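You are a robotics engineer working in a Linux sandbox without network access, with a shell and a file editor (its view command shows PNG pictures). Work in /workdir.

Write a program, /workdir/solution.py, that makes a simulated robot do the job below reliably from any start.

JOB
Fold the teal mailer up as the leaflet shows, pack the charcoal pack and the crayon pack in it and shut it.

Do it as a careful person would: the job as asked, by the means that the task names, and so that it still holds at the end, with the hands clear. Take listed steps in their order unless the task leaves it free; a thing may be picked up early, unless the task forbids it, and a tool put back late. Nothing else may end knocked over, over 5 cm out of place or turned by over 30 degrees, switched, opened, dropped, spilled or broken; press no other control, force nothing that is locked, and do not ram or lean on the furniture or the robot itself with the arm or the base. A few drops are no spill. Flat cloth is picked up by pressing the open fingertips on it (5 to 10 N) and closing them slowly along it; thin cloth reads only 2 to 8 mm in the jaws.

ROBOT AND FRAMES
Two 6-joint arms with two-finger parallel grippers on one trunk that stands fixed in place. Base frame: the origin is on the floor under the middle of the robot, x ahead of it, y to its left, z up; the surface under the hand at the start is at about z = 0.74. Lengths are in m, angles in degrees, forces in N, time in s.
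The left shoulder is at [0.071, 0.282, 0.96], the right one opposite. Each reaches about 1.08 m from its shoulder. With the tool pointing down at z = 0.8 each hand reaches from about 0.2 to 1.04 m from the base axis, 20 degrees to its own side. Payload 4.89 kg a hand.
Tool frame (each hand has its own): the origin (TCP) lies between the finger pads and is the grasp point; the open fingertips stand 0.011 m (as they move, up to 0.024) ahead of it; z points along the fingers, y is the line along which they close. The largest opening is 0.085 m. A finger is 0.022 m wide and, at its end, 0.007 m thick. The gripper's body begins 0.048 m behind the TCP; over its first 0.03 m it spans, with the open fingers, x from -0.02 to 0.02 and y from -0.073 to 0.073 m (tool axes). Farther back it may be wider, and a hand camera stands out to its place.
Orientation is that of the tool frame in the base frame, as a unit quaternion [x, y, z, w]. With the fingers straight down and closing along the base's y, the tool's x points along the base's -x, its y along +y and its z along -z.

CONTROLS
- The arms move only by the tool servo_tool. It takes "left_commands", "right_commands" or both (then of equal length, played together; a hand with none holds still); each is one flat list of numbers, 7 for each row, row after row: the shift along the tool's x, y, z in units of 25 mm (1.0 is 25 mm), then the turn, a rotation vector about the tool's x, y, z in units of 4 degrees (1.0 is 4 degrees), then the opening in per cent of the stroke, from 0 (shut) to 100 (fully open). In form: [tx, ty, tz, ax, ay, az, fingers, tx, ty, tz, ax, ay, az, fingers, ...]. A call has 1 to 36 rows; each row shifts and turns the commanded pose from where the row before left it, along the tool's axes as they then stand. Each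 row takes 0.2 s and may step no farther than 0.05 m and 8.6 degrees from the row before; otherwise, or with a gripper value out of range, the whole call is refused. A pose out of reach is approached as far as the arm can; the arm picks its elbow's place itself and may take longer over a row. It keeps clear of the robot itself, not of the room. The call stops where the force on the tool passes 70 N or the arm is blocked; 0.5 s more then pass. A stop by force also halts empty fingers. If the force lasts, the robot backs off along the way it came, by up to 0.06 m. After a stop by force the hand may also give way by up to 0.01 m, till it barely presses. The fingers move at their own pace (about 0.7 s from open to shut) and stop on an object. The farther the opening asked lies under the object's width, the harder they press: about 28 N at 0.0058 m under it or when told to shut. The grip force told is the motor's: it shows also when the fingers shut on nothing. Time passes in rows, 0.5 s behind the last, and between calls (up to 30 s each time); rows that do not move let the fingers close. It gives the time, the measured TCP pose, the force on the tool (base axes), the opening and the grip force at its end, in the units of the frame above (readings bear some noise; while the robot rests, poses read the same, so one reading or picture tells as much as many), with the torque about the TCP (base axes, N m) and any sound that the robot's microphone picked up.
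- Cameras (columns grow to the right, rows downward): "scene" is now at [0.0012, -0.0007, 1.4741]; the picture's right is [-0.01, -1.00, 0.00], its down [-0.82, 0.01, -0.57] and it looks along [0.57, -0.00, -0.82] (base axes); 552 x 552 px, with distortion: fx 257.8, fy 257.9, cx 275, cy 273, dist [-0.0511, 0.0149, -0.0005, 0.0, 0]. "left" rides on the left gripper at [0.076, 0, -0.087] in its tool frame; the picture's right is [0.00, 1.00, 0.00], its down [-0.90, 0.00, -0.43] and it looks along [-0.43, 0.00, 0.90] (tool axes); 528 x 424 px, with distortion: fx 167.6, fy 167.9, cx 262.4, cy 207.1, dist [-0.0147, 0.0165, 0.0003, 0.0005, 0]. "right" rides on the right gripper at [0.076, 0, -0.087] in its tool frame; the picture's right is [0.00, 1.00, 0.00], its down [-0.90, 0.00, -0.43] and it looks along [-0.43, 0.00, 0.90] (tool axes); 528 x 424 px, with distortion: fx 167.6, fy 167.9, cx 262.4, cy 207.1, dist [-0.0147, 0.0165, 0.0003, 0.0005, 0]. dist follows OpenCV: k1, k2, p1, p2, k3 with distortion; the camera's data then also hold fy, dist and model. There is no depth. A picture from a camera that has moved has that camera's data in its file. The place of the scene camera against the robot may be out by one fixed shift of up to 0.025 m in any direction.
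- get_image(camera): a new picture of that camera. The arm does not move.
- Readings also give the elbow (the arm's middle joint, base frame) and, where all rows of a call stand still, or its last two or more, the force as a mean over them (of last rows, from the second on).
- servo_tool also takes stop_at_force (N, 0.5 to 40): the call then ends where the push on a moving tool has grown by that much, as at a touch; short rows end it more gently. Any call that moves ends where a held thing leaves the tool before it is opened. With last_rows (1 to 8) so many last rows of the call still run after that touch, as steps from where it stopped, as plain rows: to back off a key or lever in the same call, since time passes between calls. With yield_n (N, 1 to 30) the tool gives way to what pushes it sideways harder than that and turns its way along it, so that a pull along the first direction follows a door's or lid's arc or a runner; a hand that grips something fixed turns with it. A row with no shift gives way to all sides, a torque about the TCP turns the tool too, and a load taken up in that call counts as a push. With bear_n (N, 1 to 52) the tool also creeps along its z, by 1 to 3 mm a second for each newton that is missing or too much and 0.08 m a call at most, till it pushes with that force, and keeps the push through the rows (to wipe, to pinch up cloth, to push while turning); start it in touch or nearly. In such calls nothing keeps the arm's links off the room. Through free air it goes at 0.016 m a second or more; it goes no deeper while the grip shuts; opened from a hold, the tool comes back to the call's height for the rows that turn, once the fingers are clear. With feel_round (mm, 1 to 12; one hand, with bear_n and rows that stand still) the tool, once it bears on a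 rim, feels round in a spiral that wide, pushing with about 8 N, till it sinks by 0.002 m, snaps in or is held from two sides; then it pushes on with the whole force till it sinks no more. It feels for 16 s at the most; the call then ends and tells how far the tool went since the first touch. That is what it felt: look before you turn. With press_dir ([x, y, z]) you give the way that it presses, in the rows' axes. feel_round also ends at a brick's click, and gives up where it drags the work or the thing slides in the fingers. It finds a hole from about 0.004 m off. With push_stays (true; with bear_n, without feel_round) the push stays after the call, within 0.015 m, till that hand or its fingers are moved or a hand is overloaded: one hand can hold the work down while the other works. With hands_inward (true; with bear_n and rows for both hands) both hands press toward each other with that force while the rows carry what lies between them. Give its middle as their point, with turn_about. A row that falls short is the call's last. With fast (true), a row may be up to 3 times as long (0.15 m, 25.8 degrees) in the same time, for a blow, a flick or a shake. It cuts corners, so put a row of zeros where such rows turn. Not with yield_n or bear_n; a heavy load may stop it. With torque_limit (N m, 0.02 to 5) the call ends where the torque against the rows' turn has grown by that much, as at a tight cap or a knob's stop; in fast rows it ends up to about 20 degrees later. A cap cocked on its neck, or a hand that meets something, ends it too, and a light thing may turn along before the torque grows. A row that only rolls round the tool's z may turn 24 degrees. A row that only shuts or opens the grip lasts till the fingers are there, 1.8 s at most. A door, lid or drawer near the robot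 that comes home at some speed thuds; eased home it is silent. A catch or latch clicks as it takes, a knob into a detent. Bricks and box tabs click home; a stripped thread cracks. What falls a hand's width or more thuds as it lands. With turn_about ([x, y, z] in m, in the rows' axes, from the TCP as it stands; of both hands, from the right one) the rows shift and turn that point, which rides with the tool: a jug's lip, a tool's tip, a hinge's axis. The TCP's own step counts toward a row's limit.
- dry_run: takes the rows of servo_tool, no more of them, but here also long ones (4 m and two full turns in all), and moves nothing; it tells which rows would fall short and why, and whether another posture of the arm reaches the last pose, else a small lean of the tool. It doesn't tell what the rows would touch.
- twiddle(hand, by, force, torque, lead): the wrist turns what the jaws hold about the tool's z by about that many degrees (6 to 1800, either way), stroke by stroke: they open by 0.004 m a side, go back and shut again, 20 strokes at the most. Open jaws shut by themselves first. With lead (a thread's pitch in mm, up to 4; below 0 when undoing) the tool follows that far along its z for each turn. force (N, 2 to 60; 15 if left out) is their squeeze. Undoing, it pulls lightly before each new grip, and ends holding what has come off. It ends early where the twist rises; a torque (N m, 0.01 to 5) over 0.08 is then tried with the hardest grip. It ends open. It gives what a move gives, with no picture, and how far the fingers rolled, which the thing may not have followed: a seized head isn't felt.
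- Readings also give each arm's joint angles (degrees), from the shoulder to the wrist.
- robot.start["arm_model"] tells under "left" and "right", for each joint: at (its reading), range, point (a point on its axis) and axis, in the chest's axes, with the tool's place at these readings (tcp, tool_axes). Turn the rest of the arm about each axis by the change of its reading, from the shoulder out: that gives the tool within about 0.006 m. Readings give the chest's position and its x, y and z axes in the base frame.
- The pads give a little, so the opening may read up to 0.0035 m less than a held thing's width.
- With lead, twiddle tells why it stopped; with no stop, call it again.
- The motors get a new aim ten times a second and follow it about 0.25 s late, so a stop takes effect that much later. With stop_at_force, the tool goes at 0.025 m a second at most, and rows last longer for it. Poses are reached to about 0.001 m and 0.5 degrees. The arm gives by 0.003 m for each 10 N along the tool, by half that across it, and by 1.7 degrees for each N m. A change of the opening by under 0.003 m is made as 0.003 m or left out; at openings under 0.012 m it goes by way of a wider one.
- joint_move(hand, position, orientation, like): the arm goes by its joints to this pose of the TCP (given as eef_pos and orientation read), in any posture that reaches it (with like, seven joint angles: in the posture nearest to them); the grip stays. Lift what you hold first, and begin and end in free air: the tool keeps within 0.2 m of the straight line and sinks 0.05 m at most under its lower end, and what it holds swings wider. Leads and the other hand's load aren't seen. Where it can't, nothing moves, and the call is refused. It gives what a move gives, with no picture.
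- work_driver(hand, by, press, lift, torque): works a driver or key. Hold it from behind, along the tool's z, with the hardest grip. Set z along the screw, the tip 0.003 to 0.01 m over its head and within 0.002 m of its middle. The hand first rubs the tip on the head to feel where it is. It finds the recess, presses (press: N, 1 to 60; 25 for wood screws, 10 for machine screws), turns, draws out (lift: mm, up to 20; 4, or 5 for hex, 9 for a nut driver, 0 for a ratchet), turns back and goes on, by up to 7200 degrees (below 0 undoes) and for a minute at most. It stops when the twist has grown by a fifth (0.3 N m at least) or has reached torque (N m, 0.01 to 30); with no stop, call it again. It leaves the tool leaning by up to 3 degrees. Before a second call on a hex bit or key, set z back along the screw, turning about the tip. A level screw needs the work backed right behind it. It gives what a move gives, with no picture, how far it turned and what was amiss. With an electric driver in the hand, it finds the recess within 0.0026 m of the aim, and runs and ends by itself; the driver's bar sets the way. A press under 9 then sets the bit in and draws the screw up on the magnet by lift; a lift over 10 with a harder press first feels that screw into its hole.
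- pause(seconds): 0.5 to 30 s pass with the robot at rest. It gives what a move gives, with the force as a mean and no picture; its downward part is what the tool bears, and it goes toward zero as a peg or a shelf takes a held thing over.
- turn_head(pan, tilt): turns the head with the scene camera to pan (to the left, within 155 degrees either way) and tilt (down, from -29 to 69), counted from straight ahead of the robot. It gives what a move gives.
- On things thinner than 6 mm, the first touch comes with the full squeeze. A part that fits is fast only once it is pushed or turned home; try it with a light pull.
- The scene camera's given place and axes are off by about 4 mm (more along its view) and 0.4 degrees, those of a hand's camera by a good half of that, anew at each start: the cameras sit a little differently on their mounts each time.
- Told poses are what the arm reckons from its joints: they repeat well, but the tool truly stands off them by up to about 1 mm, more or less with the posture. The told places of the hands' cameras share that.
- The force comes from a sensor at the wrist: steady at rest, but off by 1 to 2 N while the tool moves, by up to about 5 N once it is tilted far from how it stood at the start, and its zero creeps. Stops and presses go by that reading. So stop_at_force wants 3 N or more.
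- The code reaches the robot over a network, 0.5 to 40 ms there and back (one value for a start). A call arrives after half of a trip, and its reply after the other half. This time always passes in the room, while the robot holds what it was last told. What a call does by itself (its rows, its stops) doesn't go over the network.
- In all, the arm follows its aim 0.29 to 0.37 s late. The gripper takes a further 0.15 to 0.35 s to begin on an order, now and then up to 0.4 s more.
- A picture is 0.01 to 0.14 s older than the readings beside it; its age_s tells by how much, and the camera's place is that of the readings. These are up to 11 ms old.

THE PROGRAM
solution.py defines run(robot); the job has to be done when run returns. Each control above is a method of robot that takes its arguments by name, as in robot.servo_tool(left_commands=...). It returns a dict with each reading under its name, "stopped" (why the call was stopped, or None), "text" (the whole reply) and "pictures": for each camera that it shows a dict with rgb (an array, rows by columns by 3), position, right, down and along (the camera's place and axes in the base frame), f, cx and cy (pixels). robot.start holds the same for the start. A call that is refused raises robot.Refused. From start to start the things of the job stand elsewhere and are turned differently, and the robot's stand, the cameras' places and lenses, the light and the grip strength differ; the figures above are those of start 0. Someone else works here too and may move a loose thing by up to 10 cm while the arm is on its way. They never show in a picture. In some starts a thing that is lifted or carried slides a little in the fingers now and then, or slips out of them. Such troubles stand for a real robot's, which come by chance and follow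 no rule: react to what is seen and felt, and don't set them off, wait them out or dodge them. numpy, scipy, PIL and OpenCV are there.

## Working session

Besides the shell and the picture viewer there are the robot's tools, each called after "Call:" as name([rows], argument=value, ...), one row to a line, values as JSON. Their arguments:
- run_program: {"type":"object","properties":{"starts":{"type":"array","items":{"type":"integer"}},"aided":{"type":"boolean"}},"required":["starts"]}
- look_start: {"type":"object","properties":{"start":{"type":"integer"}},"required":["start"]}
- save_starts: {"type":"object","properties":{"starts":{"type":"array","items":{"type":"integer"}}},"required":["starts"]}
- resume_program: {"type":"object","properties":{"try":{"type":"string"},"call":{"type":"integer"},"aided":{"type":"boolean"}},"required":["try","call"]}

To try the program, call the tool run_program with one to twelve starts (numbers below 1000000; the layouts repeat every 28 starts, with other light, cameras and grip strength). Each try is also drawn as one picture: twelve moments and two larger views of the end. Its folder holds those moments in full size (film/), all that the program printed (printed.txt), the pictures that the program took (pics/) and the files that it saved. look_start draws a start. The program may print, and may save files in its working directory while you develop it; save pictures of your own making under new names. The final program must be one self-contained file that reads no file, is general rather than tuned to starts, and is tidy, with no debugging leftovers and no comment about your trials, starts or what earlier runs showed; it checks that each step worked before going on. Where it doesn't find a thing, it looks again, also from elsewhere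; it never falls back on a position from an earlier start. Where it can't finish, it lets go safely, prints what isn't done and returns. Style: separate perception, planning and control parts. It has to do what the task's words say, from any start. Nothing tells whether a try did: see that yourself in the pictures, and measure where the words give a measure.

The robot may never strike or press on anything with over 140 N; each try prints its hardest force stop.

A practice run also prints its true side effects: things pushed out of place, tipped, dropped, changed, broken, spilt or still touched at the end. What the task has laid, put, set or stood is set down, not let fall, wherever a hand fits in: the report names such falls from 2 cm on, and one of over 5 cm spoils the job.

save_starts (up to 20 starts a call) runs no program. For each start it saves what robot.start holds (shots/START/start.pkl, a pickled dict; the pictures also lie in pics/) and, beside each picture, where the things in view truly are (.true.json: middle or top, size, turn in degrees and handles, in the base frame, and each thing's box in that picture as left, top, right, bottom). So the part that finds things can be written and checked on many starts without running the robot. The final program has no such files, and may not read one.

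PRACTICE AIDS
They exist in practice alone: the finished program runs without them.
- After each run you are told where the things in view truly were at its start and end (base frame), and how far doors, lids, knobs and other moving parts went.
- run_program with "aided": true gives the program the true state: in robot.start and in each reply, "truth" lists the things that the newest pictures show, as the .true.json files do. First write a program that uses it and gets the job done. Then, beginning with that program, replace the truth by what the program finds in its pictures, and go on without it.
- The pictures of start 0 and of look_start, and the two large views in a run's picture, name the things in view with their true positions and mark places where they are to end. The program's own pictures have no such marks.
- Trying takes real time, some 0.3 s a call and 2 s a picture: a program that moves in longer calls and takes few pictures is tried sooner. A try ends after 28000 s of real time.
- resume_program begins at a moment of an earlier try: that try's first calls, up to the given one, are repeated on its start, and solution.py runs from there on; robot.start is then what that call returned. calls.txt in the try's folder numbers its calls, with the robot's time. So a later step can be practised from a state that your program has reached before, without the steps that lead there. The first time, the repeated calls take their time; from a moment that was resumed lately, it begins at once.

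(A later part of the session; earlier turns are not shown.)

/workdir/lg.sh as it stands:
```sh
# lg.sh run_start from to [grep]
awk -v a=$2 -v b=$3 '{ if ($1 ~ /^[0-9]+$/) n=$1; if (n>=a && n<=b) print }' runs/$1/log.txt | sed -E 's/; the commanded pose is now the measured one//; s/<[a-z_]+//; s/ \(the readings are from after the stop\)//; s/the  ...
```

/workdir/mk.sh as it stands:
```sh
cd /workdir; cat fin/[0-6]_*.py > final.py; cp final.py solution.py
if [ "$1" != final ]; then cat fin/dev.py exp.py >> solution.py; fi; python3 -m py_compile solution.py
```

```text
truly, parts that move: teal mailer right inner wall turns from 90 (shut) to 0 (open) degrees: 0 at the start, 0 to 110.4 on the way, 89.9 at the end; teal mailer right wall top turns from 90 (shut) to 0 (open) degrees: 0 at the start, 0 to 90.4 on the way, 89.4 at the end; teal mailer right outer wall turns from 90 (shut) to 0 (open) degrees: -0 at the start, -0 to 90 on the way, 89.6 at the end; teal mailer right back ear turns from 90 (shut) to 0 (open) degrees: 0 at the start, -34.5 to 150.2 on the way, 89.5 at the end; teal mailer left inner wall turns from 90 (shut) to 0 (open) degrees: 0 at the start, 0 to 109.8 on the way, 86.1 at the end; teal mailer right front ear turns from 90 (shut) to 0 (open) degrees: -0 at the start, -6.7 to 147.5 on the way, 89.5 at the end; teal mailer left wall top turns from 90 (shut) to 0 (open) degrees: 0 at the start, 0 to 99 on the way, 93.3 at the end; teal mailer left outer wall turns from 90 (shut) to 0 (open) degrees: -0 at the start, -0.2 to 90.3 on the way, 89.6 at the end
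The mailer is folded, packed and shut.

start 16: the program ran to its end; ended at 656 s after 277 calls; force stops 0; side effects: none; picture: runs/060_start16/film.png
truly, at the start (base frame, m): teal mailer middle [0.718, -0.078, 0.741], turned -50.0 degrees; charcoal pack middle [0.832, 0.29, 0.748], turned -98.0 degrees; teal mailer inside top [0.721, -0.075, 0.743], turned -50.0 degrees; crayon pack middle [0.83, -0.394, 0.748], turned -130.0 degrees; teal mailer left inner wall middle [0.586, 0.078, 0.741], turned to 0.0 degrees (shut 90.0, open 0.0); teal mailer left wall top middle [0.608, 0.052, 0.741], turned to 0.0 degrees (shut 90.0, open 0.0); teal mailer left back ear middle [0.702, 0.071, 0.741], turned to 0.0 degrees (shut 90.0, open 0.0); teal mailer left outer wall middle [0.63, 0.025, 0.741], turned to -0.0 degrees (shut 90.0, open 0.0); teal mailer left lid wing middle [0.773, 0.12, 0.741], turned to 0.0 degrees (shut 90.0, open 0.0); teal mailer left front ear middle [0.574, -0.038, 0.741], turned to -0.0 degrees (shut 90.0, open 0.0); teal mailer right front ear middle [0.734, -0.227, 0.741], turned to -0.0 degrees (shut 90.0, open 0.0); teal mailer back wall middle [0.783, -0.023, 0.741], turned to -0.0 degrees (shut 90.0, open 0.0); teal mailer lid middle [0.847, 0.032, 0.741], turned to -0.0 degrees (shut 90.0, open 0.0); teal mailer right inner wall middle [0.85, -0.234, 0.741], turned to 0.0 degrees (shut 90.0, open 0.0); teal mailer right wall top middle [0.828, -0.208, 0.741], turned to 0.0 degrees (shut 90.0, open 0.0); teal mailer right outer wall middle [0.805, -0.181, 0.741], turned to -0.0 degrees (shut 90.0, open 0.0)
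truly, at the end (base frame, m): teal mailer middle [0.667, -0.005, 0.741], turned -93.0 degrees; charcoal pack middle [0.667, -0.003, 0.751], turned 87.0 degrees; teal mailer inside top [0.671, -0.005, 0.743], turned -93.0 degrees; crayon pack middle [0.669, -0.006, 0.768], turned -94.0 degrees; teal mailer left wall top middle [0.672, 0.095, 0.804], turned to 92.6 degrees (shut 90.0, open 0.0); teal mailer right wall top middle [0.663, -0.105, 0.804], turned to 92.2 degrees (shut 90.0, open 0.0); teal mailer left outer wall middle [0.672, 0.099, 0.773], turned to 89.6 degrees (shut 90.0, open 0.0); teal mailer left lid wing middle [0.673, 0.085, 0.779], turned to 94.8 degrees (shut 90.0, open 0.0); teal mailer right back ear middle [0.692, -0.106, 0.771], turned to 89.5 degrees (shut 90.0, open 0.0); teal mailer left inner wall middle [0.672, 0.092, 0.773], turned to 86.8 degrees (shut 90.0, open 0.0); teal mailer right outer wall middle [0.663, -0.108, 0.773], turned to 89.6 degrees (shut 90.0, open 0.0); teal mailer right lid wing middle [0.665, -0.095, 0.779], turned to 95.1 degrees (shut 90.0, open 0.0); teal mailer right inner wall middle [0.663, -0.101, 0.773], turned to 87.2 degrees (shut 90.0, open 0.0); teal mailer right front ear middle [0.632, -0.103, 0.772], turned to 89.5 degrees (shut 90.0, open 0.0); teal mailer lid middle [0.668, -0.005, 0.802], turned to 91.4 degrees (shut 90.0, open 0.0); teal mailer back wall middle [0.721, -0.007, 0.773], turned to 91.0 degrees (shut 90.0, open 0.0)
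truly, parts that move: teal mailer left inner wall turns from 90 (shut) to 0 (open) degrees: 0 at the start, 0 to 110.3 on the way, 86.8 at the end; teal mailer left wall top turns from 90 (shut) to 0 (open) degrees: 0 at the start, 0 to 98 on the way, 92.6 at the end; teal mailer left back ear turns from 90 (shut) to 0 (open) degrees: 0 at the start, -37.4 to 144.9 on the way, 89.5 at the end; teal mailer left outer wall turns from 90 (shut) to 0 (open) degrees: -0 at the start, -0.2 to 90.1 on the way, 89.6 at the end; teal mailer left lid wing turns from 90 (shut) to 0 (open) degrees: 0 at the start, 0 to 163.9 on the way, 94.8 at the end; teal mailer left front ear turns from 90 (shut) to 0 (open) degrees: -0 at the start, -7.1 to 148.8 on the way, 89.5 at the end; teal mailer right front ear turns from 90 (shut) to 0 (open) degrees: -0 at the start, -7.1 to 151.4 on the way, 89.5 at the end; teal mailer back wall turns from 90 (shut) to 0 (open) degrees: -0 at the start, -0.3 to 151.3 on the way, 91 at the end
The mailer is folded, packed and shut.

start 17: the program ran to its end; ended at 610 s after 280 calls; force stops 0; side effects: none; picture: runs/060_start17/film.png
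truly, at the start (base frame, m): teal mailer middle [0.533, 0.107, 0.741], turned -66.0 degrees; charcoal pack middle [0.512, 0.406, 0.748], turned -151.0 degrees; teal mailer inside top [0.536, 0.109, 0.743], turned -66.0 degrees; crayon pack middle [0.628, -0.239, 0.748], turned 77.0 degrees; teal mailer right wall top middle [0.602, -0.048, 0.741], turned to 0.0 degrees (shut 90.0, open 0.0); teal mailer right inner wall middle [0.616, -0.079, 0.741], turned to 0.0 degrees (shut 90.0, open 0.0); teal mailer right front ear middle [0.507, -0.04, 0.741], turned to -0.0 degrees (shut 90.0, open 0.0); teal mailer right outer wall middle [0.588, -0.016, 0.741], turned to -0.0 degrees (shut 90.0, open 0.0); teal mailer right back ear middle [0.66, 0.029, 0.741], turned to 0.0 degrees (shut 90.0, open 0.0); teal mailer front wall middle [0.455, 0.072, 0.741], turned to 0.0 degrees (shut 90.0, open 0.0); teal mailer left back ear middle [0.559, 0.255, 0.741], turned to 0.0 degrees (shut 90.0, open 0.0); teal mailer left lid wing middle [0.64, 0.282, 0.741], turned to 0.0 degrees (shut 90.0, open 0.0); teal mailer left wall top middle [0.463, 0.262, 0.741], turned to 0.0 degrees (shut 90.0, open 0.0); teal mailer left inner wall middle [0.449, 0.294, 0.741], turned to 0.0 degrees (shut 90.0, open 0.0); teal mailer left outer wall middle [0.477, 0.231, 0.741], turned to -0.0 degrees (shut 90.0, open 0.0); teal mailer back wall middle [0.611, 0.143, 0.741], turned to -0.0 degrees (shut 90.0, open 0.0)
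truly, at the end (base frame, m): teal mailer middle [0.558, 0.003, 0.741], turned -87.0 degrees; charcoal pack middle [0.56, 0.005, 0.751], turned 93.0 degrees; teal mailer inside top [0.562, 0.004, 0.743], turned -87.0 degrees; crayon pack middle [0.562, 0.001, 0.768], turned 93.0 degrees; teal mailer right wall top middle [0.564, -0.097, 0.805], turned to 87.9 degrees (shut 90.0, open 0.0); teal mailer left wall top middle [0.553, 0.103, 0.804], turned to 91.9 degrees (shut 90.0, open 0.0); teal mailer right outer wall middle [0.564, -0.1, 0.773], turned to 89.6 degrees (shut 90.0, open 0.0); teal mailer right back ear middle [0.594, -0.095, 0.771], turned to 89.5 degrees (shut 90.0, open 0.0); teal mailer left outer wall middle [0.553, 0.107, 0.773], turned to 89.6 degrees (shut 90.0, open 0.0); teal mailer right lid wing middle [0.565, -0.087, 0.779], turned to 94.2 degrees (shut 90.0, open 0.0); teal mailer right inner wall middle [0.564, -0.093, 0.774], turned to 91.4 degrees (shut 90.0, open 0.0); teal mailer left lid wing middle [0.555, 0.093, 0.779], turned to 94.6 degrees (shut 90.0, open 0.0); teal mailer left inner wall middle [0.553, 0.1, 0.773], turned to 87.4 degrees (shut 90.0, open 0.0); teal mailer right front ear middle [0.534, -0.098, 0.772], turned to 89.5 degrees (shut 90.0, open 0.0); teal mailer lid middle [0.559, 0.003, 0.802], turned to 91.3 degrees (shut 90.0, open 0.0); teal mailer back wall middle [0.612, 0.006, 0.773], turned to 91.2 degrees (shut 90.0, open 0.0)
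truly, parts that move: teal mailer right wall top turns from 90 (shut) to 0 (open) degrees: 0 at the start, 0 to 88.7 on the way, 87.9 at the end; teal mailer right inner wall turns from 90 (shut) to 0 (open) degrees: 0 at the start, 0 to 110.7 on the way, 91.4 at the end; teal mailer right front ear turns from 90 (shut) to 0 (open) degrees: -0 at the start, -6.9 to 151.1 on the way, 89.5 at the end; teal mailer right outer wall turns from 90 (shut) to 0 (open) degrees: -0 at the start, -0 to 90 on the way, 89.6 at the end; teal mailer right back ear turns from 90 (shut) to 0 (open) degrees: 0 at the start, -31.6 to 149.9 on the way, 89.5 at the end; teal mailer front wall turns from 90 (shut) to 0 (open) degrees: 0 at the start, -3.2 to 138.3 on the way, 89.2 at the end; teal mailer left back ear turns from 90 (shut) to 0 (open) degrees: 0 at the start, -31.6 to 146.4 on the way, 89.5 at the end; teal mailer left lid wing turns from 90 (shut) to 0 (open) degrees: 0 at the start, 0 to 163.7 on the way, 94.6 at the end
Backing off: the charcoal pack is not in the mailer yet (stopped in row 5 (left hand): the force on the tool changed by as much as was asked; the commanded pose now lies on the row's line, as far along as the tool got).
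The mailer is folded, packed and shut.

start 18: the program ran to its end; ended at 606 s after 268 calls; force stops 0; side effects: none; picture: runs/060_start18/film.png
truly, at the start (base frame, m): teal mailer middle [0.615, 0.031, 0.741], turned -112.0 degrees; charcoal pack middle [0.705, 0.465, 0.748], turned 55.0 degrees; teal mailer inside top [0.619, 0.029, 0.743], turned -112.0 degrees; crayon pack middle [0.568, -0.32, 0.748], turned -132.0 degrees; teal mailer left front ear middle [0.584, 0.177, 0.741], turned to -0.0 degrees (shut 90.0, open 0.0); teal mailer left inner wall middle [0.692, 0.22, 0.741], turned to 0.0 degrees (shut 90.0, open 0.0); teal mailer left wall top middle [0.679, 0.188, 0.741], turned to 0.0 degrees (shut 90.0, open 0.0); teal mailer left outer wall middle [0.666, 0.156, 0.741], turned to -0.0 degrees (shut 90.0, open 0.0); teal mailer right inner wall middle [0.537, -0.158, 0.741], turned to 0.0 degrees (shut 90.0, open 0.0); teal mailer right wall top middle [0.55, -0.126, 0.741], turned to 0.0 degrees (shut 90.0, open 0.0); teal mailer right outer wall middle [0.564, -0.094, 0.741], turned to -0.0 degrees (shut 90.0, open 0.0); teal mailer right back ear middle [0.646, -0.115, 0.741], turned to 0.0 degrees (shut 90.0, open 0.0); teal mailer right front ear middle [0.49, -0.052, 0.741], turned to -0.0 degrees (shut 90.0, open 0.0); teal mailer left back ear middle [0.74, 0.114, 0.741], turned to 0.0 degrees (shut 90.0, open 0.0); teal mailer front wall middle [0.536, 0.063, 0.741], turned to 0.0 degrees (shut 90.0, open 0.0); teal mailer right lid wing middle [0.728, -0.14, 0.741], turned to 0.0 degrees (shut 90.0, open 0.0)
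truly, at the end (base frame, m): teal mailer middle [0.566, -0.002, 0.741], turned -91.0 degrees; charcoal pack middle [0.567, -0.003, 0.751], turned -91.0 degrees; teal mailer inside top [0.57, -0.002, 0.743], turned -91.0 degrees; teal mailer left wall top middle [0.568, 0.098, 0.804], turned to 93.3 degrees (shut 90.0, open 0.0); teal mailer right wall top middle [0.564, -0.102, 0.804], turned to 93.4 degrees (shut 90.0, open 0.0); teal mailer left outer wall middle [0.568, 0.101, 0.773], turned to 89.6 degrees (shut 90.0, open 0.0); teal mailer right back ear middle [0.593, -0.103, 0.771], turned to 89.5 degrees (shut 90.0, open 0.0); teal mailer right outer wall middle [0.564, -0.106, 0.773], turned to 89.6 degrees (shut 90.0, open 0.0); teal mailer left lid wing middle [0.569, 0.088, 0.779], turned to 94.9 degrees (shut 90.0, open 0.0); teal mailer left inner wall middle [0.568, 0.094, 0.773], turned to 86.0 degrees (shut 90.0, open 0.0); teal mailer right lid wing middle [0.565, -0.093, 0.779], turned to 94.2 degrees (shut 90.0, open 0.0); teal mailer right inner wall middle [0.564, -0.099, 0.773], turned to 86.0 degrees (shut 90.0, open 0.0); teal mailer right front ear middle [0.533, -0.102, 0.772], turned to 89.5 degrees (shut 90.0, open 0.0); teal mailer lid middle [0.566, -0.002, 0.802], turned to 91.3 degrees (shut 90.0, open 0.0); teal mailer back wall middle [0.619, -0.003, 0.773], turned to 91.2 degrees (shut 90.0, open 0.0); teal mailer tuck flap middle [0.514, -0.001, 0.772], turned to 88.3 degrees (shut 90.0, open 0.0)
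truly, parts that move: teal mailer left front ear turns from 90 (shut) to 0 (open) degrees: -0 at the start, -6.8 to 148.3 on the way, 89.5 at the end; teal mailer left inner wall turns from 90 (shut) to 0 (open) degrees: 0 at the start, 0 to 110.4 on the way, 86 at the end; teal mailer left wall top turns from 90 (shut) to 0 (open) degrees: 0 at the start, 0 to 99 on the way, 93.3 at the end; teal mailer left outer wall turns from 90 (shut) to 0 (open) degrees: -0 at the start, -0.2 to 90.4 on the way, 89.6 at the end; teal mailer right inner wall turns from 90 (shut) to 0 (open) degrees: 0 at the start, 0 to 110.3 on the way, 86 at the end; teal mailer right wall top turns from 90 (shut) to 0 (open) degrees: 0 at the start, 0 to 94.9 on the way, 93.4 at the end; teal mailer right outer wall turns from 90 (shut) to 0 (open) degrees: -0 at the start, -0 to 90 on the way, 89.6 at the end; teal mailer right back ear turns from 90 (shut) to 0 (open) degrees: 0 at the start, -34.4 to 149.9 on the way, 89.5 at the end
The mailer is folded, packed and shut.

start 20: the program ran to its end; ended at 621 s after 278 calls; force stops 0; side effects: none; picture: runs/060_start20/film.png
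truly, at the start (base frame, m): teal mailer middle [0.68, 0.152, 0.741], turned -104.0 degrees; charcoal pack middle [0.786, 0.478, 0.748], turned 3.0 degrees; teal mailer inside top [0.684, 0.151, 0.743], turned -104.0 degrees; crayon pack middle [0.78, -0.187, 0.748], turned -111.0 degrees; teal mailer left front ear middle [0.628, 0.292, 0.741], turned to -0.0 degrees (shut 90.0, open 0.0); teal mailer front wall middle [0.597, 0.172, 0.741], turned to 0.0 degrees (shut 90.0, open 0.0); teal mailer left outer wall middle [0.712, 0.283, 0.741], turned to -0.0 degrees (shut 90.0, open 0.0); teal mailer left wall top middle [0.72, 0.317, 0.741], turned to 0.0 degrees (shut 90.0, open 0.0); teal mailer left inner wall middle [0.728, 0.351, 0.741], turned to 0.0 degrees (shut 90.0, open 0.0); teal mailer right inner wall middle [0.632, -0.046, 0.741], turned to 0.0 degrees (shut 90.0, open 0.0); teal mailer right wall top middle [0.641, -0.013, 0.741], turned to 0.0 degrees (shut 90.0, open 0.0); teal mailer right front ear middle [0.57, 0.052, 0.741], turned to -0.0 degrees (shut 90.0, open 0.0); teal mailer right outer wall middle [0.649, 0.021, 0.741], turned to -0.0 degrees (shut 90.0, open 0.0); teal mailer left back ear middle [0.791, 0.253, 0.741], turned to 0.0 degrees (shut 90.0, open 0.0); teal mailer right back ear middle [0.733, 0.012, 0.741], turned to 0.0 degrees (shut 90.0, open 0.0); teal mailer back wall middle [0.764, 0.132, 0.741], turned to -0.0 degrees (shut 90.0, open 0.0)
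truly, at the end (base frame, m): teal mailer middle [0.663, 0.001, 0.741], turned -88.0 degrees; charcoal pack middle [0.661, 0.004, 0.751], turned -87.0 degrees; teal mailer inside top [0.667, 0.001, 0.743], turned -88.0 degrees; crayon pack middle [0.662, -0.002, 0.768], turned -88.0 degrees; teal mailer right wall top middle [0.666, -0.099, 0.805], turned to 90.0 degrees (shut 90.0, open 0.0); teal mailer left wall top middle [0.659, 0.101, 0.804], turned to 92.9 degrees (shut 90.0, open 0.0); teal mailer right outer wall middle [0.666, -0.103, 0.773], turned to 89.6 degrees (shut 90.0, open 0.0); teal mailer right back ear middle [0.696, -0.098, 0.771], turned to 89.5 degrees (shut 90.0, open 0.0); teal mailer right lid wing middle [0.667, -0.089, 0.779], turned to 94.3 degrees (shut 90.0, open 0.0); teal mailer left outer wall middle [0.659, 0.104, 0.773], turned to 89.6 degrees (shut 90.0, open 0.0); teal mailer right inner wall middle [0.666, -0.096, 0.774], turned to 89.4 degrees (shut 90.0, open 0.0); teal mailer left lid wing middle [0.661, 0.091, 0.779], turned to 94.6 degrees (shut 90.0, open 0.0); teal mailer left inner wall middle [0.66, 0.097, 0.773], turned to 86.5 degrees (shut 90.0, open 0.0); teal mailer right front ear middle [0.636, -0.1, 0.772], turned to 89.5 degrees (shut 90.0, open 0.0); teal mailer lid middle [0.663, 0.001, 0.802], turned to 91.3 degrees (shut 90.0, open 0.0); teal mailer back wall middle [0.716, 0.002, 0.773], turned to 91.2 degrees (shut 90.0, open 0.0)
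truly, parts that move: teal mailer left front ear turns from 90 (shut) to 0 (open) degrees: -0 at the start, -4.2 to 148.7 on the way, 89.5 at the end; teal mailer front wall turns from 90 (shut) to 0 (open) degrees: 0 at the start, -3.2 to 136.8 on the way, 89.2 at the end; teal mailer left outer wall turns from 90 (shut) to 0 (open) degrees: -0 at the start, -0.1 to 90.4 on the way, 89.6 at the end; teal mailer left wall top turns from 90 (shut) to 0 (open) degrees: 0 at the start, 0 to 98.9 on the way, 92.9 at the end; teal mailer left inner wall turns from 90 (shut) to 0 (open) degrees: 0 at the start, 0 to 108.2 on the way, 86.5 at the end; teal mailer right inner wall turns from 90 (shut) to 0 (open) degrees: 0 at the start, 0 to 110 on the way, 89.4 at the end; teal mailer right wall top turns from 90 (shut) to 0 (open) degrees: 0 at the start, 0 to 90.8 on the way, 90 at the end; teal mailer right front ear turns from 90 (shut) to 0 (open) degrees: -0 at the start, -4.2 to 152.5 on the way, 89.5 at the end
Backing off: the crayon pack is not out of the way yet (it is not between the jaws).
The mailer is folded, packed and shut.

start 22: the program ran to its end; ended at 616 s after 274 calls; force stops 0; side effects: none; picture: runs/060_start22/film.png
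truly, at the start (base frame, m): teal mailer middle [0.628, 0.024, 0.741], turned -19.0 degrees; charcoal pack middle [0.59, 0.372, 0.748], turned -128.0 degrees; teal mailer inside top [0.629, 0.028, 0.743], turned -19.0 degrees; crayon pack middle [0.743, -0.231, 0.748], turned 139.0 degrees; teal mailer tuck flap middle [0.711, 0.26, 0.741], turned to -0.0 degrees (shut 90.0, open 0.0); teal mailer lid middle [0.684, 0.184, 0.741], turned to -0.0 degrees (shut 90.0, open 0.0); teal mailer left lid wing middle [0.575, 0.223, 0.741], turned to 0.0 degrees (shut 90.0, open 0.0); teal mailer front wall middle [0.6, -0.056, 0.741], turned to 0.0 degrees (shut 90.0, open 0.0); teal mailer right lid wing middle [0.793, 0.146, 0.741], turned to 0.0 degrees (shut 90.0, open 0.0); teal mailer left front ear middle [0.483, -0.014, 0.741], turned to -0.0 degrees (shut 90.0, open 0.0); teal mailer back wall middle [0.656, 0.105, 0.741], turned to -0.0 degrees (shut 90.0, open 0.0); teal mailer left back ear middle [0.539, 0.145, 0.741], turned to 0.0 degrees (shut 90.0, open 0.0); teal mailer right front ear middle [0.717, -0.096, 0.741], turned to -0.0 degrees (shut 90.0, open 0.0); teal mailer left outer wall middle [0.501, 0.069, 0.741], turned to -0.0 degrees (shut 90.0, open 0.0); teal mailer right back ear middle [0.773, 0.063, 0.741], turned to 0.0 degrees (shut 90.0, open 0.0); teal mailer left wall top middle [0.468, 0.081, 0.741], turned to -0.0 degrees (shut 90.0, open 0.0)
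truly, at the end (base frame, m): teal mailer middle [0.555, 0.0, 0.741], turned -88.0 degrees; charcoal pack middle [0.554, 0.002, 0.751], turned 92.0 degrees; teal mailer inside top [0.559, 0.001, 0.743], turned -88.0 degrees; crayon pack middle [0.555, 0.0, 0.768], turned -88.0 degrees; teal mailer right wall top middle [0.559, -0.1, 0.805], turned to 86.8 degrees (shut 90.0, open 0.0); teal mailer left wall top middle [0.552, 0.101, 0.804], turned to 91.2 degrees (shut 90.0, open 0.0); teal mailer right outer wall middle [0.559, -0.103, 0.773], turned to 89.6 degrees (shut 90.0, open 0.0); teal mailer right back ear middle [0.588, -0.099, 0.771], turned to 89.5 degrees (shut 90.0, open 0.0); teal mailer left outer wall middle [0.552, 0.104, 0.773], turned to 89.6 degrees (shut 90.0, open 0.0); teal mailer right lid wing middle [0.559, -0.09, 0.779], turned to 92.9 degrees (shut 90.0, open 0.0); teal mailer right inner wall middle [0.558, -0.096, 0.774], turned to 92.5 degrees (shut 90.0, open 0.0); teal mailer left lid wing middle [0.553, 0.091, 0.779], turned to 93.8 degrees (shut 90.0, open 0.0); teal mailer left inner wall middle [0.552, 0.097, 0.773], turned to 88.2 degrees (shut 90.0, open 0.0); teal mailer right front ear middle [0.528, -0.101, 0.772], turned to 89.5 degrees (shut 90.0, open 0.0); teal mailer lid middle [0.555, 0.0, 0.802], turned to 91.3 degrees (shut 90.0, open 0.0); teal mailer back wall middle [0.608, 0.002, 0.773], turned to 91.2 degrees (shut 90.0, open 0.0)
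truly, parts that move: teal mailer tuck flap turns from 90 (shut) to 0 (open) degrees: -0 at the start, -0 to 131.1 on the way, 88.3 at the end; teal mailer lid turns from 90 (shut) to 0 (open) degrees: -0 at the start, -65.1 to 91.3 on the way, 91.3 at the end; teal mailer left lid wing turns from 90 (shut) to 0 (open) degrees: 0 at the start, 0 to 162.2 on the way, 93.8 at the end; teal mailer front wall turns from 90 (shut) to 0 (open) degrees: 0 at the start, -3.1 to 136.9 on the way, 89.2 at the end; teal mailer right lid wing turns from 90 (shut) to 0 (open) degrees: 0 at the start, 0 to 160.6 on the way, 92.9 at the end; teal mailer left front ear turns from 90 (shut) to 0 (open) degrees: -0 at the start, -4.3 to 149.1 on the way, 89.5 at the end; teal mailer back wall turns from 90 (shut) to 0 (open) degrees: -0 at the start, -0.6 to 151.3 on the way, 91.2 at the end; teal mailer left back ear turns from 90 (shut) to 0 (open) degrees: 0 at the start, -37.5 to 145 on the way, 89.5 at the end
The mailer is folded, packed and shut.

start 26: the program ran to its end; ended at 651 s after 294 calls; force stops 0; side effects: none; picture: runs/060_start26/film.png
truly, at the start (base frame, m): teal mailer middle [0.557, -0.003, 0.741], turned -113.0 degrees; charcoal pack middle [0.551, 0.402, 0.748], turned 169.0 degrees; teal mailer inside top [0.561, -0.005, 0.743], turned -113.0 degrees; crayon pack middle [0.603, -0.279, 0.748], turned -86.0 degrees; teal mailer right inner wall middle [0.478, -0.191, 0.741], turned to 0.0 degrees (shut 90.0, open 0.0); teal mailer right wall top middle [0.491, -0.159, 0.741], turned to 0.0 degrees (shut 90.0, open 0.0); teal mailer right outer wall middle [0.504, -0.127, 0.741], turned to -0.0 degrees (shut 90.0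, open 0.0); teal mailer right back ear middle [0.586, -0.15, 0.741], turned to 0.0 degrees (shut 90.0, open 0.0); teal mailer right lid wing middle [0.668, -0.175, 0.741], turned to 0.0 degrees (shut 90.0, open 0.0); teal mailer right front ear middle [0.431, -0.084, 0.741], turned to -0.0 degrees (shut 90.0, open 0.0); teal mailer left front ear middle [0.528, 0.144, 0.741], turned to -0.0 degrees (shut 90.0, open 0.0); teal mailer back wall middle [0.636, -0.036, 0.741], turned to -0.0 degrees (shut 90.0, open 0.0); teal mailer left inner wall middle [0.637, 0.185, 0.741], turned to 0.0 degrees (shut 90.0, open 0.0); teal mailer left wall top middle [0.624, 0.153, 0.741], turned to 0.0 degrees (shut 90.0, open 0.0); teal mailer left outer wall middle [0.61, 0.121, 0.741], turned to -0.0 degrees (shut 90.0, open 0.0); teal mailer lid middle [0.713, -0.069, 0.741], turned to -0.0 degrees (shut 90.0, open 0.0)
truly, at the end (base frame, m): teal mailer middle [0.541, 0.0, 0.741], turned -90.0 degrees; charcoal pack middle [0.54, 0.001, 0.751], turned 90.0 degrees; teal mailer inside top [0.545, 0.0, 0.743], turned -90.0 degrees; crayon pack middle [0.541, -0.001, 0.768], turned 89.0 degrees; teal mailer right wall top middle [0.541, -0.101, 0.804], turned to 93.4 degrees (shut 90.0, open 0.0); teal mailer left wall top middle [0.542, 0.1, 0.804], turned to 93.4 degrees (shut 90.0, open 0.0); teal mailer right back ear middle [0.571, -0.101, 0.771], turned to 89.5 degrees (shut 90.0, open 0.0); teal mailer right outer wall middle [0.541, -0.104, 0.773], turned to 89.6 degrees (shut 90.0, open 0.0); teal mailer left outer wall middle [0.542, 0.103, 0.773], turned to 89.6 degrees (shut 90.0, open 0.0); teal mailer right lid wing middle [0.542, -0.091, 0.779], turned to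 92.3 degrees (shut 90.0, open 0.0); teal mailer left lid wing middle [0.543, 0.09, 0.779], turned to 93.3 degrees (shut 90.0, open 0.0); teal mailer right inner wall middle [0.541, -0.097, 0.773], turned to 86.0 degrees (shut 90.0, open 0.0); teal mailer left inner wall middle [0.542, 0.096, 0.773], turned to 86.0 degrees (shut 90.0, open 0.0); teal mailer right front ear middle [0.511, -0.1, 0.772], turned to 89.5 degrees (shut 90.0, open 0.0); teal mailer lid middle [0.542, 0.0, 0.802], turned to 91.3 degrees (shut 90.0, open 0.0); teal mailer back wall middle [0.595, -0.001, 0.773], turned to 91.2 degrees (shut 90.0, open 0.0)
truly, parts that move: teal mailer right inner wall turns from 90 (shut) to 0 (open) degrees: 0 at the start, 0 to 110.1 on the way, 86 at the end; teal mailer right wall top turns from 90 (shut) to 0 (open) degrees: 0 at the start, 0 to 94.1 on the way, 93.4 at the end; teal mailer right outer wall turns from 90 (shut) to 0 (open) degrees: -0 at the start, -0 to 90 on the way, 89.6 at the end; teal mailer right back ear turns from 90 (shut) to 0 (open) degrees: 0 at the start, -40.6 to 145.9 on the way, 89.5 at the end; teal mailer right lid wing turns from 90 (shut) to 0 (open) degrees: 0 at the start, 0 to 159.7 on the way, 92.3 at the end; teal mailer right front ear turns from 90 (shut) to 0 (open) degrees: -0 at the start, -5.1 to 150.7 on the way, 89.5 at the end; teal mailer left front ear turns from 90 (shut) to 0 (open) degrees: -0 at the start, -5.1 to 147.9 on the way, 89.5 at the end; teal mailer back wall turns from 90 (shut) to 0 (open) degrees: -0 at the start, -0.5 to 152.2 on the way, 91.2 at the end
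Backing off: the charcoal pack is not in the mailer yet (it is not between the jaws).
The mailer is folded, packed and shut.

start 27: the program ran to its end; ended at 615 s after 279 calls; force stops 0; side effects: none; picture: runs/060_start27/film.png
truly, at the start (base frame, m): teal mailer middle [0.718, -0.045, 0.741], turned -135.0 degrees; charcoal pack middle [0.778, 0.258, 0.748], turned 48.0 degrees; teal mailer inside top [0.721, -0.048, 0.743], turned -135.0 degrees; crayon pack middle [0.75, -0.347, 0.748], turned 83.0 degrees; teal mailer right inner wall middle [0.575, -0.191, 0.741], turned to 0.0 degrees (shut 90.0, open 0.0); teal mailer right wall top middle [0.599, -0.166, 0.741], turned to 0.0 degrees (shut 90.0, open 0.0); teal mailer right back ear middle [0.691, -0.192, 0.741], turned to 0.0 degrees (shut 90.0, open 0.0); teal mailer right outer wall middle [0.623, -0.141, 0.741], turned to -0.0 degrees (shut 90.0, open 0.0); teal mailer right lid wing middle [0.758, -0.246, 0.741], turned to 0.0 degrees (shut 90.0, open 0.0); teal mailer right front ear middle [0.571, -0.074, 0.741], turned to -0.0 degrees (shut 90.0, open 0.0); teal mailer back wall middle [0.779, -0.105, 0.741], turned to -0.0 degrees (shut 90.0, open 0.0); teal mailer lid middle [0.839, -0.164, 0.741], turned to -0.0 degrees (shut 90.0, open 0.0); teal mailer front wall middle [0.657, 0.015, 0.741], turned to 0.0 degrees (shut 90.0, open 0.0); teal mailer tuck flap middle [0.896, -0.22, 0.741], turned to -0.0 degrees (shut 90.0, open 0.0)
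truly, at the end (base frame, m): teal mailer middle [0.661, -0.002, 0.741], turned -91.0 degrees; charcoal pack middle [0.66, -0.002, 0.751], turned -91.0 degrees; teal mailer inside top [0.665, -0.002, 0.743], turned -91.0 degrees; crayon pack middle [0.659, -0.005, 0.768], turned 88.0 degrees; teal mailer right wall top middle [0.659, -0.102, 0.804], turned to 92.6 degrees (shut 90.0, open 0.0); teal mailer left wall top middle [0.663, 0.098, 0.804], turned to 93.4 degrees (shut 90.0, open 0.0); teal mailer right back ear middle [0.688, -0.103, 0.771], turned to 89.5 degrees (shut 90.0, open 0.0); teal mailer right outer wall middle [0.658, -0.106, 0.773], turned to 89.6 degrees (shut 90.0, open 0.0); teal mailer left outer wall middle [0.663, 0.101, 0.773], turned to 89.6 degrees (shut 90.0, open 0.0); teal mailer right lid wing middle [0.66, -0.093, 0.779], turned to 92.3 degrees (shut 90.0, open 0.0); teal mailer left lid wing middle [0.664, 0.089, 0.779], turned to 92.0 degrees (shut 90.0, open 0.0); teal mailer right inner wall middle [0.659, -0.099, 0.773], turned to 86.8 degrees (shut 90.0, open 0.0); teal mailer left inner wall middle [0.663, 0.094, 0.773], turned to 86.0 degrees (shut 90.0, open 0.0); teal mailer right front ear middle [0.628, -0.102, 0.772], turned to 89.5 degrees (shut 90.0, open 0.0); teal mailer lid middle [0.661, -0.002, 0.802], turned to 91.3 degrees (shut 90.0, open 0.0); teal mailer back wall middle [0.714, -0.004, 0.773], turned to 91.2 degrees (shut 90.0, open 0.0)
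truly, parts that move: teal mailer right inner wall turns from 90 (shut) to 0 (open) degrees: 0 at the start, 0 to 110.6 on the way, 86.8 at the end; teal mailer right wall top turns from 90 (shut) to 0 (open) degrees: 0 at the start, 0 to 93.4 on the way, 92.6 at the end; teal mailer right back ear turns from 90 (shut) to 0 (open) degrees: 0 at the start, -36 to 146.8 on the way, 89.5 at the end; teal mailer right outer wall turns from 90 (shut) to 0 (open) degrees: -0 at the start, -0 to 90 on the way, 89.6 at the end; teal mailer right lid wing turns from 90 (shut) to 0 (open) degrees: 0 at the start, 0 to 159.8 on the way, 92.3 at the end; teal mailer right front ear turns from 90 (shut) to 0 (open) degrees: -0 at the start, -7.1 to 147.9 on the way, 89.5 at the end; teal mailer back wall turns from 90 (shut) to 0 (open) degrees: -0 at the start, -0.4 to 150.9 on the way, 91.2 at the end; teal mailer lid turns from 90 (shut) to 0 (open) degrees: -0 at the start, -65 to 91.4 on the way, 91.3 at the end
The mailer is folded, packed and shut.
```

```bash
cd /workdir && cp final.py backup_060.py && rm -rf fin_060 && cp -r fin fin_060; grep -c BAD runs/060_start*/log.txt; grep BAD runs/060_start*/log.txt | cut -c1-200; for s in 14 18; do echo == $s; n=$(grep -n "PACK.* cr " runs/060_start$s/log.txt | tail -1); echo $n; ./lg.sh 060_start$s 225 400 'cr\[|PACK|SEE'; done
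```

```text
runs/060_start13/log.txt:0
runs/060_start14/log.txt:0
runs/060_start16/log.txt:0
runs/060_start17/log.txt:0
runs/060_start18/log.txt:0
runs/060_start20/log.txt:0
runs/060_start22/log.txt:0
runs/060_start26/log.txt:0
runs/060_start27/log.txt:0
runs/060_start6/log.txt:0
== 14
258: PACK 250 cr right [ 2.8 -0.8 -1.8]
 SEE 233 left [137 20] err[-0.6 1.3 -0.1] 
 PACK 233 ch left [-1.9 1.1 0.8]
 PACK 235 cr right [2.2 0.6 0.]
239 pick_up:7 R[401 -13 21]F1w52 |[0.5 -1.2 0.1] cr[575. -398. 764.]t0 
 SEE 241 left [138 27] err[-0.4 1. -0.1] 
242 pack:8 R[215 -50 97]F1w52 |[0.4 -1.1 0.2] cr[535. -216. 840.]t0 
243 pack:9 R[0 -0 85]F1w52 |[0.4 -1. 0.1] cr[578. 0. 828.]t0 
244 pack:10 R[0 -0 34]F1w52 |[0.4 -1. 0.1] cr[578. 0. 777.]t0 
245 pack:16 R[0 -0 28]F0w52 |[0.4 -1. 0.1] cr[578. 0. 771.]t0 
246 pack:17 R[0 -0 39]F1w56 |[0.2 -0.8 -0.1] cr[578. 0. 768.]t0 
 SEE 250 right [132 35] err[-1.1 0.7 0.5] 
 PACK 250 cr right [2.8 -0.8 -1.8]
 SEE 265 right [137 0] L=91 err[-1.2 -0.3 0.1] LW-5
== 18
258: PACK 250 cr right [-1.6 1. -2.2]
 SEE 233 left [136 22] err[0.5 -0.4 -0.3] 
 PACK 233 ch left [2.5 -0.3 -0.4]
 PACK 235 cr right [-1. -0. 0.]
239 pick_up:7 R[367 18 23]F1w52 |[-0.5 0.4 0.3] cr[575. -370. 764.]t0 
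 SEE 241 left [138 31] err[0.5 -0.3 -0.4] 
242 pack:8 R[215 -50 97]F1w52 |[-0.5 0.3 0.4] cr[510. -216. 838.]t0 
243 pack:9 R[-0 -1 85]F1w52 |[-0.5 0.3 0.4] cr[565. -3. 827.]t0 
244 pack:10 R[0 -1 34]F0w52 |[-0.5 0.3 0.4] cr[565. -3. 775.]t0 
245 pack:16 R[0 -1 28]F1w52 |[-0.5 0.3 0.4] cr[565. -3. 770.]t0 
 SEE 250 right [139 6] err[-0.6 0.1 -0.1] 
 PACK 250 cr right [-1.6 1. -2.2]
 SEE 266 right [136 1] L=88 err[-0.3 -0.8 -0.] LW-5 RW-4
```

View /workdir/runs/060_start14/film.png

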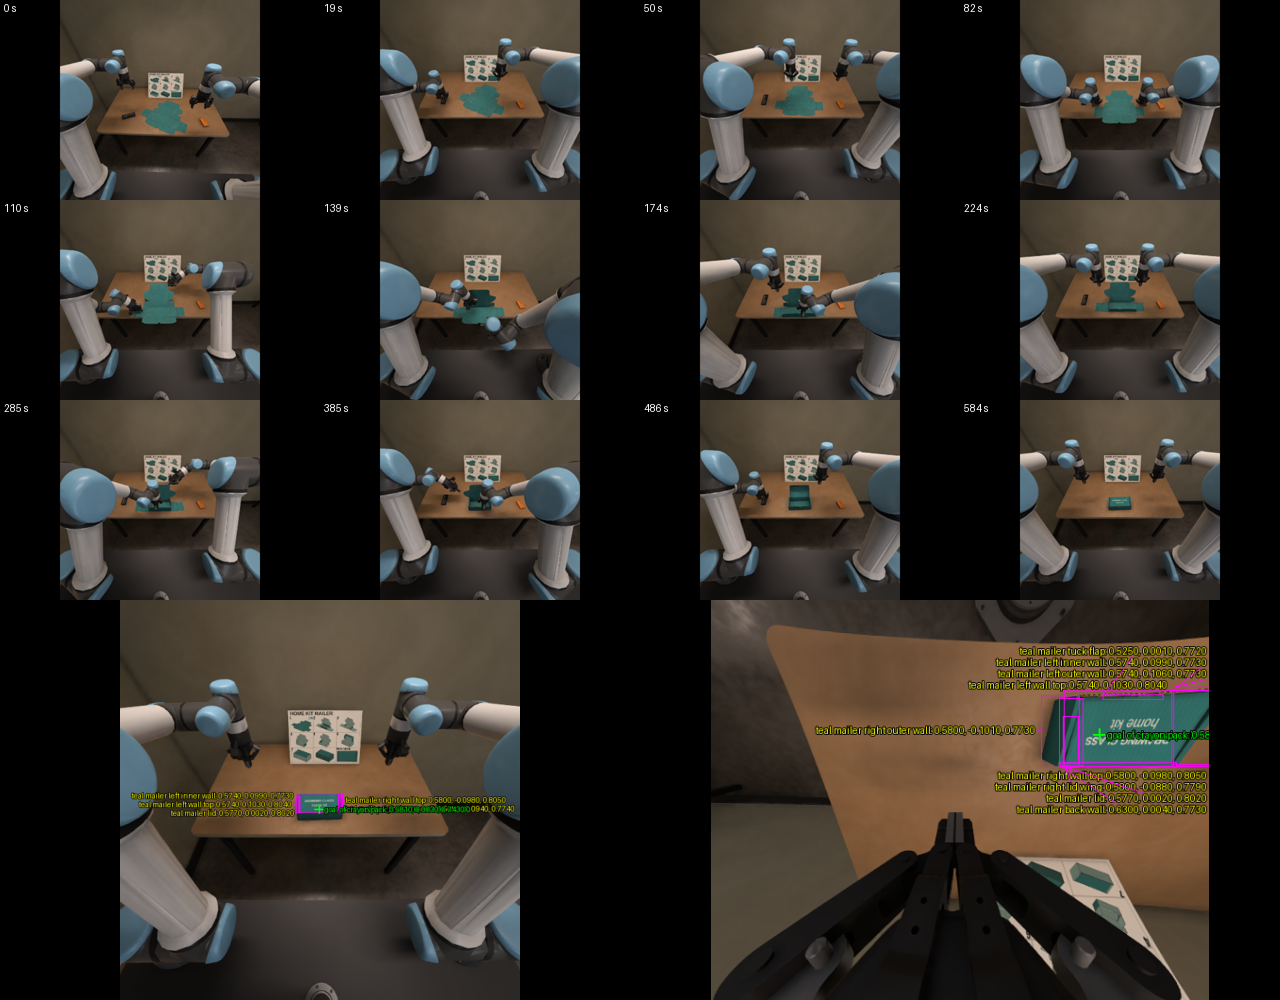

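```bash
cd /workdir && for s in 17 20 26; do echo == $s; grep -E "pick_up|hover_over|PACK|set_down|back_off|pack:" runs/060_start$s/log.txt | sed -E 's/; the commanded pose.*//; s/ +/ /g' | cut -c1-170 | head -32; done
```

```text
== 17
 PACK 2 ch scene [ 4.2 3.4 -1. ]
 PACK 2 cr scene [-3.1 0.3 1. ]
6 11s hover_over:5<pick_up R[355 -51 112]F1w85 |[-2.2 4.5 0.2] 
 PACK 7 cr right [ 0.2 -1. -1. ]
8 12s pick_up:4<set_aside R[352 -48 32]F1w76 |[-2.2 4.5 0.2] 
9 14s pick_up:5<set_aside R[353 -48 8]F1w76 |[-2.2 4.5 0.2] 
10 16s pick_up:6<set_aside R[353 -48 8]F1w52 |[-2.2 4.5 0.2] 
11 17s pick_up:7<set_aside R[353 -48 24]F1w52 |[-2.2 4.5 0.2] cr[ 628. -240. 766.]t0 
12 20s set_down:2<set_aside R[456 -65 23]F1w52 |[-2.2 4.7 0.4] cr[ 653. -339. 765.]t0 
13 21s set_down:3<set_aside R[456 -65 9]F1w52 |[-2.2 4.7 0.4] cr[ 653. -338. 751.]t0 
14 23s set_down:4<set_aside R[455 -66 111]F1w76 |[-2.2 4.7 0.4] cr[ 653. -338. 748.]t0 
 PACK 15 cr right [1. 0. 0.]
16 26s set_down:6<set_aside R[135 39 231]F0w0 |[-2.2 4.5 0.2] 
218 492s hover_over:5<pick_up L[-400 -24 111]F1w85 |[ 0.5 -0.1 -0.6] 
 PACK 219 ch left [-0.5 -0.9 -1. ]
220 493s pick_up:4<pack L[-406 -22 30]F1w76 |[ 0.5 -0.4 -0.3] ch[494. 379. 748.]t0 
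221 494s pick_up:5<pack L[-405 -20 17]F2w76 |[ 0.5 -0.4 -0.3] ch[480. 358. 748.]t0 stopped in row 5 (left hand): the force on the tool changed by as much as was asked
222 498s back_off:5 L[-405 -21 109]F1w85 |[ 0.5 -0.1 -0.6] 
223 501s withdraw:2<back_off L[-170 56 217]F1w0 |[ 0.4 -0.5 -0.2] 
226 504s hover_over:5<pick_up L[-405 -22 111]F1w85 |[ 0.8 -0.5 -0.5] 
 PACK 227 ch left [-2.4 -2.1 1. ]
228 506s hover_over:10<pick_up L[-405 -23 221]F1w85 |[ 0.8 -0.5 -0.5] 
229 507s hover_over:5<pick_up L[-359 -56 111]F1w85 |[ 0.8 -0.7 -0.2] 
 PACK 230 ch left [-1. -1.7 1. ]
231 509s pick_up:4<pack L[-359 -56 30]F1w76 |[ 0.8 -0.7 -0.2] 
232 510s pick_up:5<pack L[-359 -56 7]F1w76 |[ 0.8 -0.7 -0.2] 
233 512s pick_up:6<pack L[-359 -57 7]F1w44 |[ 0.8 -0.7 -0.2] 
234 513s pick_up:7<pack L[-359 -57 22]F1w44 |[ 0.8 -0.7 -0.2] ch[479. 359. 761.]t0 
237 519s pack:8 L[-215 -49 97]F1w44 |[ 0.7 -1.2 -0. ] ch[496. 218. 836.]t0 
238 522s pack:9 L[ 0 2 87]F1w44 |[ 0.6 -1. -0. ] ch[558. 5. 825.]t0 
239 525s pack:10 L[-0 2 25]F0w44 |[ 0.7 -1.1 -0.1] ch[558. 5. 764.]t0 
240 526s pack:16 L[ 1 2 20]F1w44 |[ 0.7 -1.1 -0.1] tilt1 ch[558. 5. 758.]t0 
== 20
 PACK 2 ch scene [-2.3 -5.9 3. ]
 PACK 2 cr scene [3.4 2.4 1. ]
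6 11s hover_over:5<pick_up R[306 180 111]F1w85 |[-4.7 0.4 -0. ] 
 PACK 7 cr right [-0.6 -1.3 1. ]
8 13s pick_up:4<set_aside R[302 177 32]F1w76 |[-4.7 0.4 -0. ] cr[ 708. -176. 748.]t0 
9 15s pick_up:5<set_aside R[301 177 11]F5w77 |[-4.7 0.4 -0. ] 
10 17s pick_up:6<set_aside R[301 177 8]F1w45 |[-4.7 0.4 -0. ] cr[ 712. -177. 748.]t0 
11 18s pick_up:7<set_aside R[301 177 23]F1w45 |[-4.7 0.4 -0. ] 
12 21s back_off:5<clear_the_way R[302 177 112]F1w57 |[-4.7 0.4 -0. ] 
13 23s withdraw:2<back_off R[118 127 230]F1w0 |[-4.7 0.4 -0. ] 
16 27s hover_over:5<pick_up R[306 178 111]F1w85 |[0.6 1.3 0.1] 
 PACK 17 cr right [-0.7 -1.2 1. ]
18 29s hover_over:10<pick_up R[307 179 222]F1w85 |[0.6 1.4 0.1] 
19 31s hover_over:5<pick_up R[312 110 111]F1w85 |[0.6 1.3 0.1] 
 PACK 20 cr right [ 0. 0. -1.]
21 33s pick_up:4<set_aside R[313 111 31]F1w76 |[0.4 1.2 0.1] 
22 34s pick_up:5<set_aside R[313 111 8]F1w76 |[0.4 1.2 0.1] 
23 37s pick_up:6<set_aside R[313 111 8]F1w52 |[0.4 1.2 0.1] 
24 38s pick_up:7<set_aside R[313 111 23]F2w52 |[0.4 1.2 0.1] cr[ 713. -177. 765.]t0 
25 40s set_down:2<set_aside R[395 232 23]F1w52 |[0.6 1.4 0.1] cr[ 811. -286. 765.]t0 
26 42s set_down:3<set_aside R[395 231 9]F1w52 |[0.6 1.4 0.1] cr[ 811. -286. 750.]t0 
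27 44s set_down:4<set_aside R[395 231 111]F1w76 |[0.6 1.4 0.1] 
 PACK 28 cr right [-0. -1. 1.]
29 48s set_down:6<set_aside R[117 127 231]F1w0 |[0.6 1.3 0.1] 
228 514s hover_over:5<pick_up L[-464 142 111]F1w85 |[ 1.2 0.3 -0.1] 
 PACK 229 ch left [-0.9 1.1 1. ]
230 516s pick_up:4<pack L[-472 144 30]F1w76 |[ 1.2 0.3 -0.1] 
231 517s pick_up:5<pack L[-472 144 8]F1w76 |[ 1.2 0.3 -0.1] 
232 520s pick_up:6<pack L[-472 143 7]F1w45 |[ 1.2 0.3 -0.1] 
233 521s pick_up:7<pack L[-472 144 23]F1w45 |[ 1.2 0.3 -0.1] ch[786. 479. 764.]t0 
236 528s pack:8 L[-215 -51 96]F1w45 |[ 1.1 0.4 -0.4] ch[601. 216. 837.]t0 
237 530s pack:9 L[-1 -1 85]F1w45 |[ 1.2 0.4 -0.3] ch[660. 4. 826.]t0 
== 26
 PACK 2 ch scene [3.2 4.7 1. ]
 PACK 2 cr scene [2.1 0.9 0. ]
6 12s hover_over:5<pick_up R[236 154 111]F0w85 |[-2.5 2.6 0. ] 
 PACK 7 cr right [-0.1 -1. 0. ]
8 14s pick_up:4<set_aside R[235 152 30]F1w76 |[-2.5 2.6 0. ] 
9 15s pick_up:5<set_aside R[235 151 7]F1w76 |[-2.5 2.6 0. ] 
10 18s pick_up:6<set_aside R[235 151 6]F0w52 |[-2.5 2.6 0. ] 
11 19s pick_up:7<set_aside R[235 151 21]F1w52 |[-2.5 2.6 0. ] cr[ 602. -279. 766.]t0 
12 20s set_down:2<set_aside R[268 217 22]F1w52 |[-2.5 2.6 0. ] cr[ 649. -334. 766.]t0 
13 22s set_down:3<set_aside R[268 217 8]F0w52 |[-2.5 2.6 0. ] cr[ 650. -335. 752.]t0 
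14 24s set_down:4<set_aside R[268 217 110]F1w76 |[-2.5 2.6 0. ] cr[ 650. -335. 748.]t0 
 PACK 15 cr right [-1. -2. 0.]
16 28s set_down:6<set_aside R[104 143 229]F1w0 |[-2.5 2.6 0. ] 
227 515s hover_over:5<pick_up L[-398 10 111]F0w85 |[ 0.4 1.7 -0.3] 
 PACK 228 ch left [1. 0.2 1. ]
229 517s pick_up:4<pack L[-402 13 31]F1w76 |[ 0.5 1.7 -0.3] 
230 518s pick_up:5<pack L[-402 13 8]F1w76 |[ 0.5 1.7 -0.3] 
231 521s pick_up:6<pack L[-402 13 8]F0w44 |[ 0.5 1.7 -0.3] 
232 522s pick_up:7<pack L[-402 13 23]F1w44 |[ 0.5 1.7 -0.3] ch[552. 402. 764.]t0 
235 527s pack:8 L[-253 -45 30]F1w38 |[ 0.9 1.5 -0.3] ch[529. 345. 748.]t0 stopped in row 17 (left hand): the held thing left the tool
236 528s pack:8 L[-215 -50 97]F0w38 |[ 0.9 1.5 -0.3] 
237 531s back_off:5 L[-215 -50 142]F1w50 |[ 0.9 1.5 -0.3] 
238 534s withdraw:2<back_off L[-170 56 219]F0w0 |[ 0.9 1.5 -0.3] 
 PACK 240 ch right None
241 538s hover_over:5<pick_up L[-401 11 109]F1w85 |[ 0.7 1.6 -0.2] 
 PACK 242 ch left [1. 1. 0.]
243 539s hover_over:10<pick_up L[-400 10 218]F0w85 |[ 0.7 1.6 -0.2] 
244 543s hover_over:5<pick_up L[-345 -11 109]F1w85 |[ 0.9 1.6 -0.2] 
 PACK 245 ch left [0. 0. 0.]
246 545s pick_up:4<pack L[-344 -10 29]F1w76 |[ 0.9 1.6 -0.2] 
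247 546s pick_up:5<pack L[-344 -11 6]F0w76 |[ 0.9 1.6 -0.2] 
248 549s pick_up:6<pack L[-343 -11 6]F1w44 |[ 0.9 1.6 -0.2] 
```

```bash
cd /workdir && bash mk.sh final && cmp final.py solution.py && grep -nE "truth|open\(|pickle|import " solution.py; md5sum solution.py; tail -18 solution.py
```

```text
7:import re
8:from types import SimpleNamespace as Plan
10:import cv2
11:import numpy as np
12:from scipy.spatial.transform import Rotation as Rot
ad338f7292fafc1c627ff12b5b81cd7f  solution.py
        self.expect({crease: 90, 'tuck': 89, 'left wing': 90, 'right wing': 90})
        arms.lift(hand, 100)
        arms.lift(other, 60)
        arms.move({h: self.waiting_pose(h) for h in HANDS})


def run(robot):
    job = Job(robot)
    try:
        job.do()
        print('The mailer is folded, packed and shut.')
    except (Unfinished, Hitch, robot.Refused) as trouble:
        print(f'Stopped: {trouble}. Not done: {", ".join(job.to_do)}.')
    finally:
        try:
            job.leave()
        except (Hitch, robot.Refused) as trouble:
            print(f'The hands could not be taken clear: {trouble}.')
```

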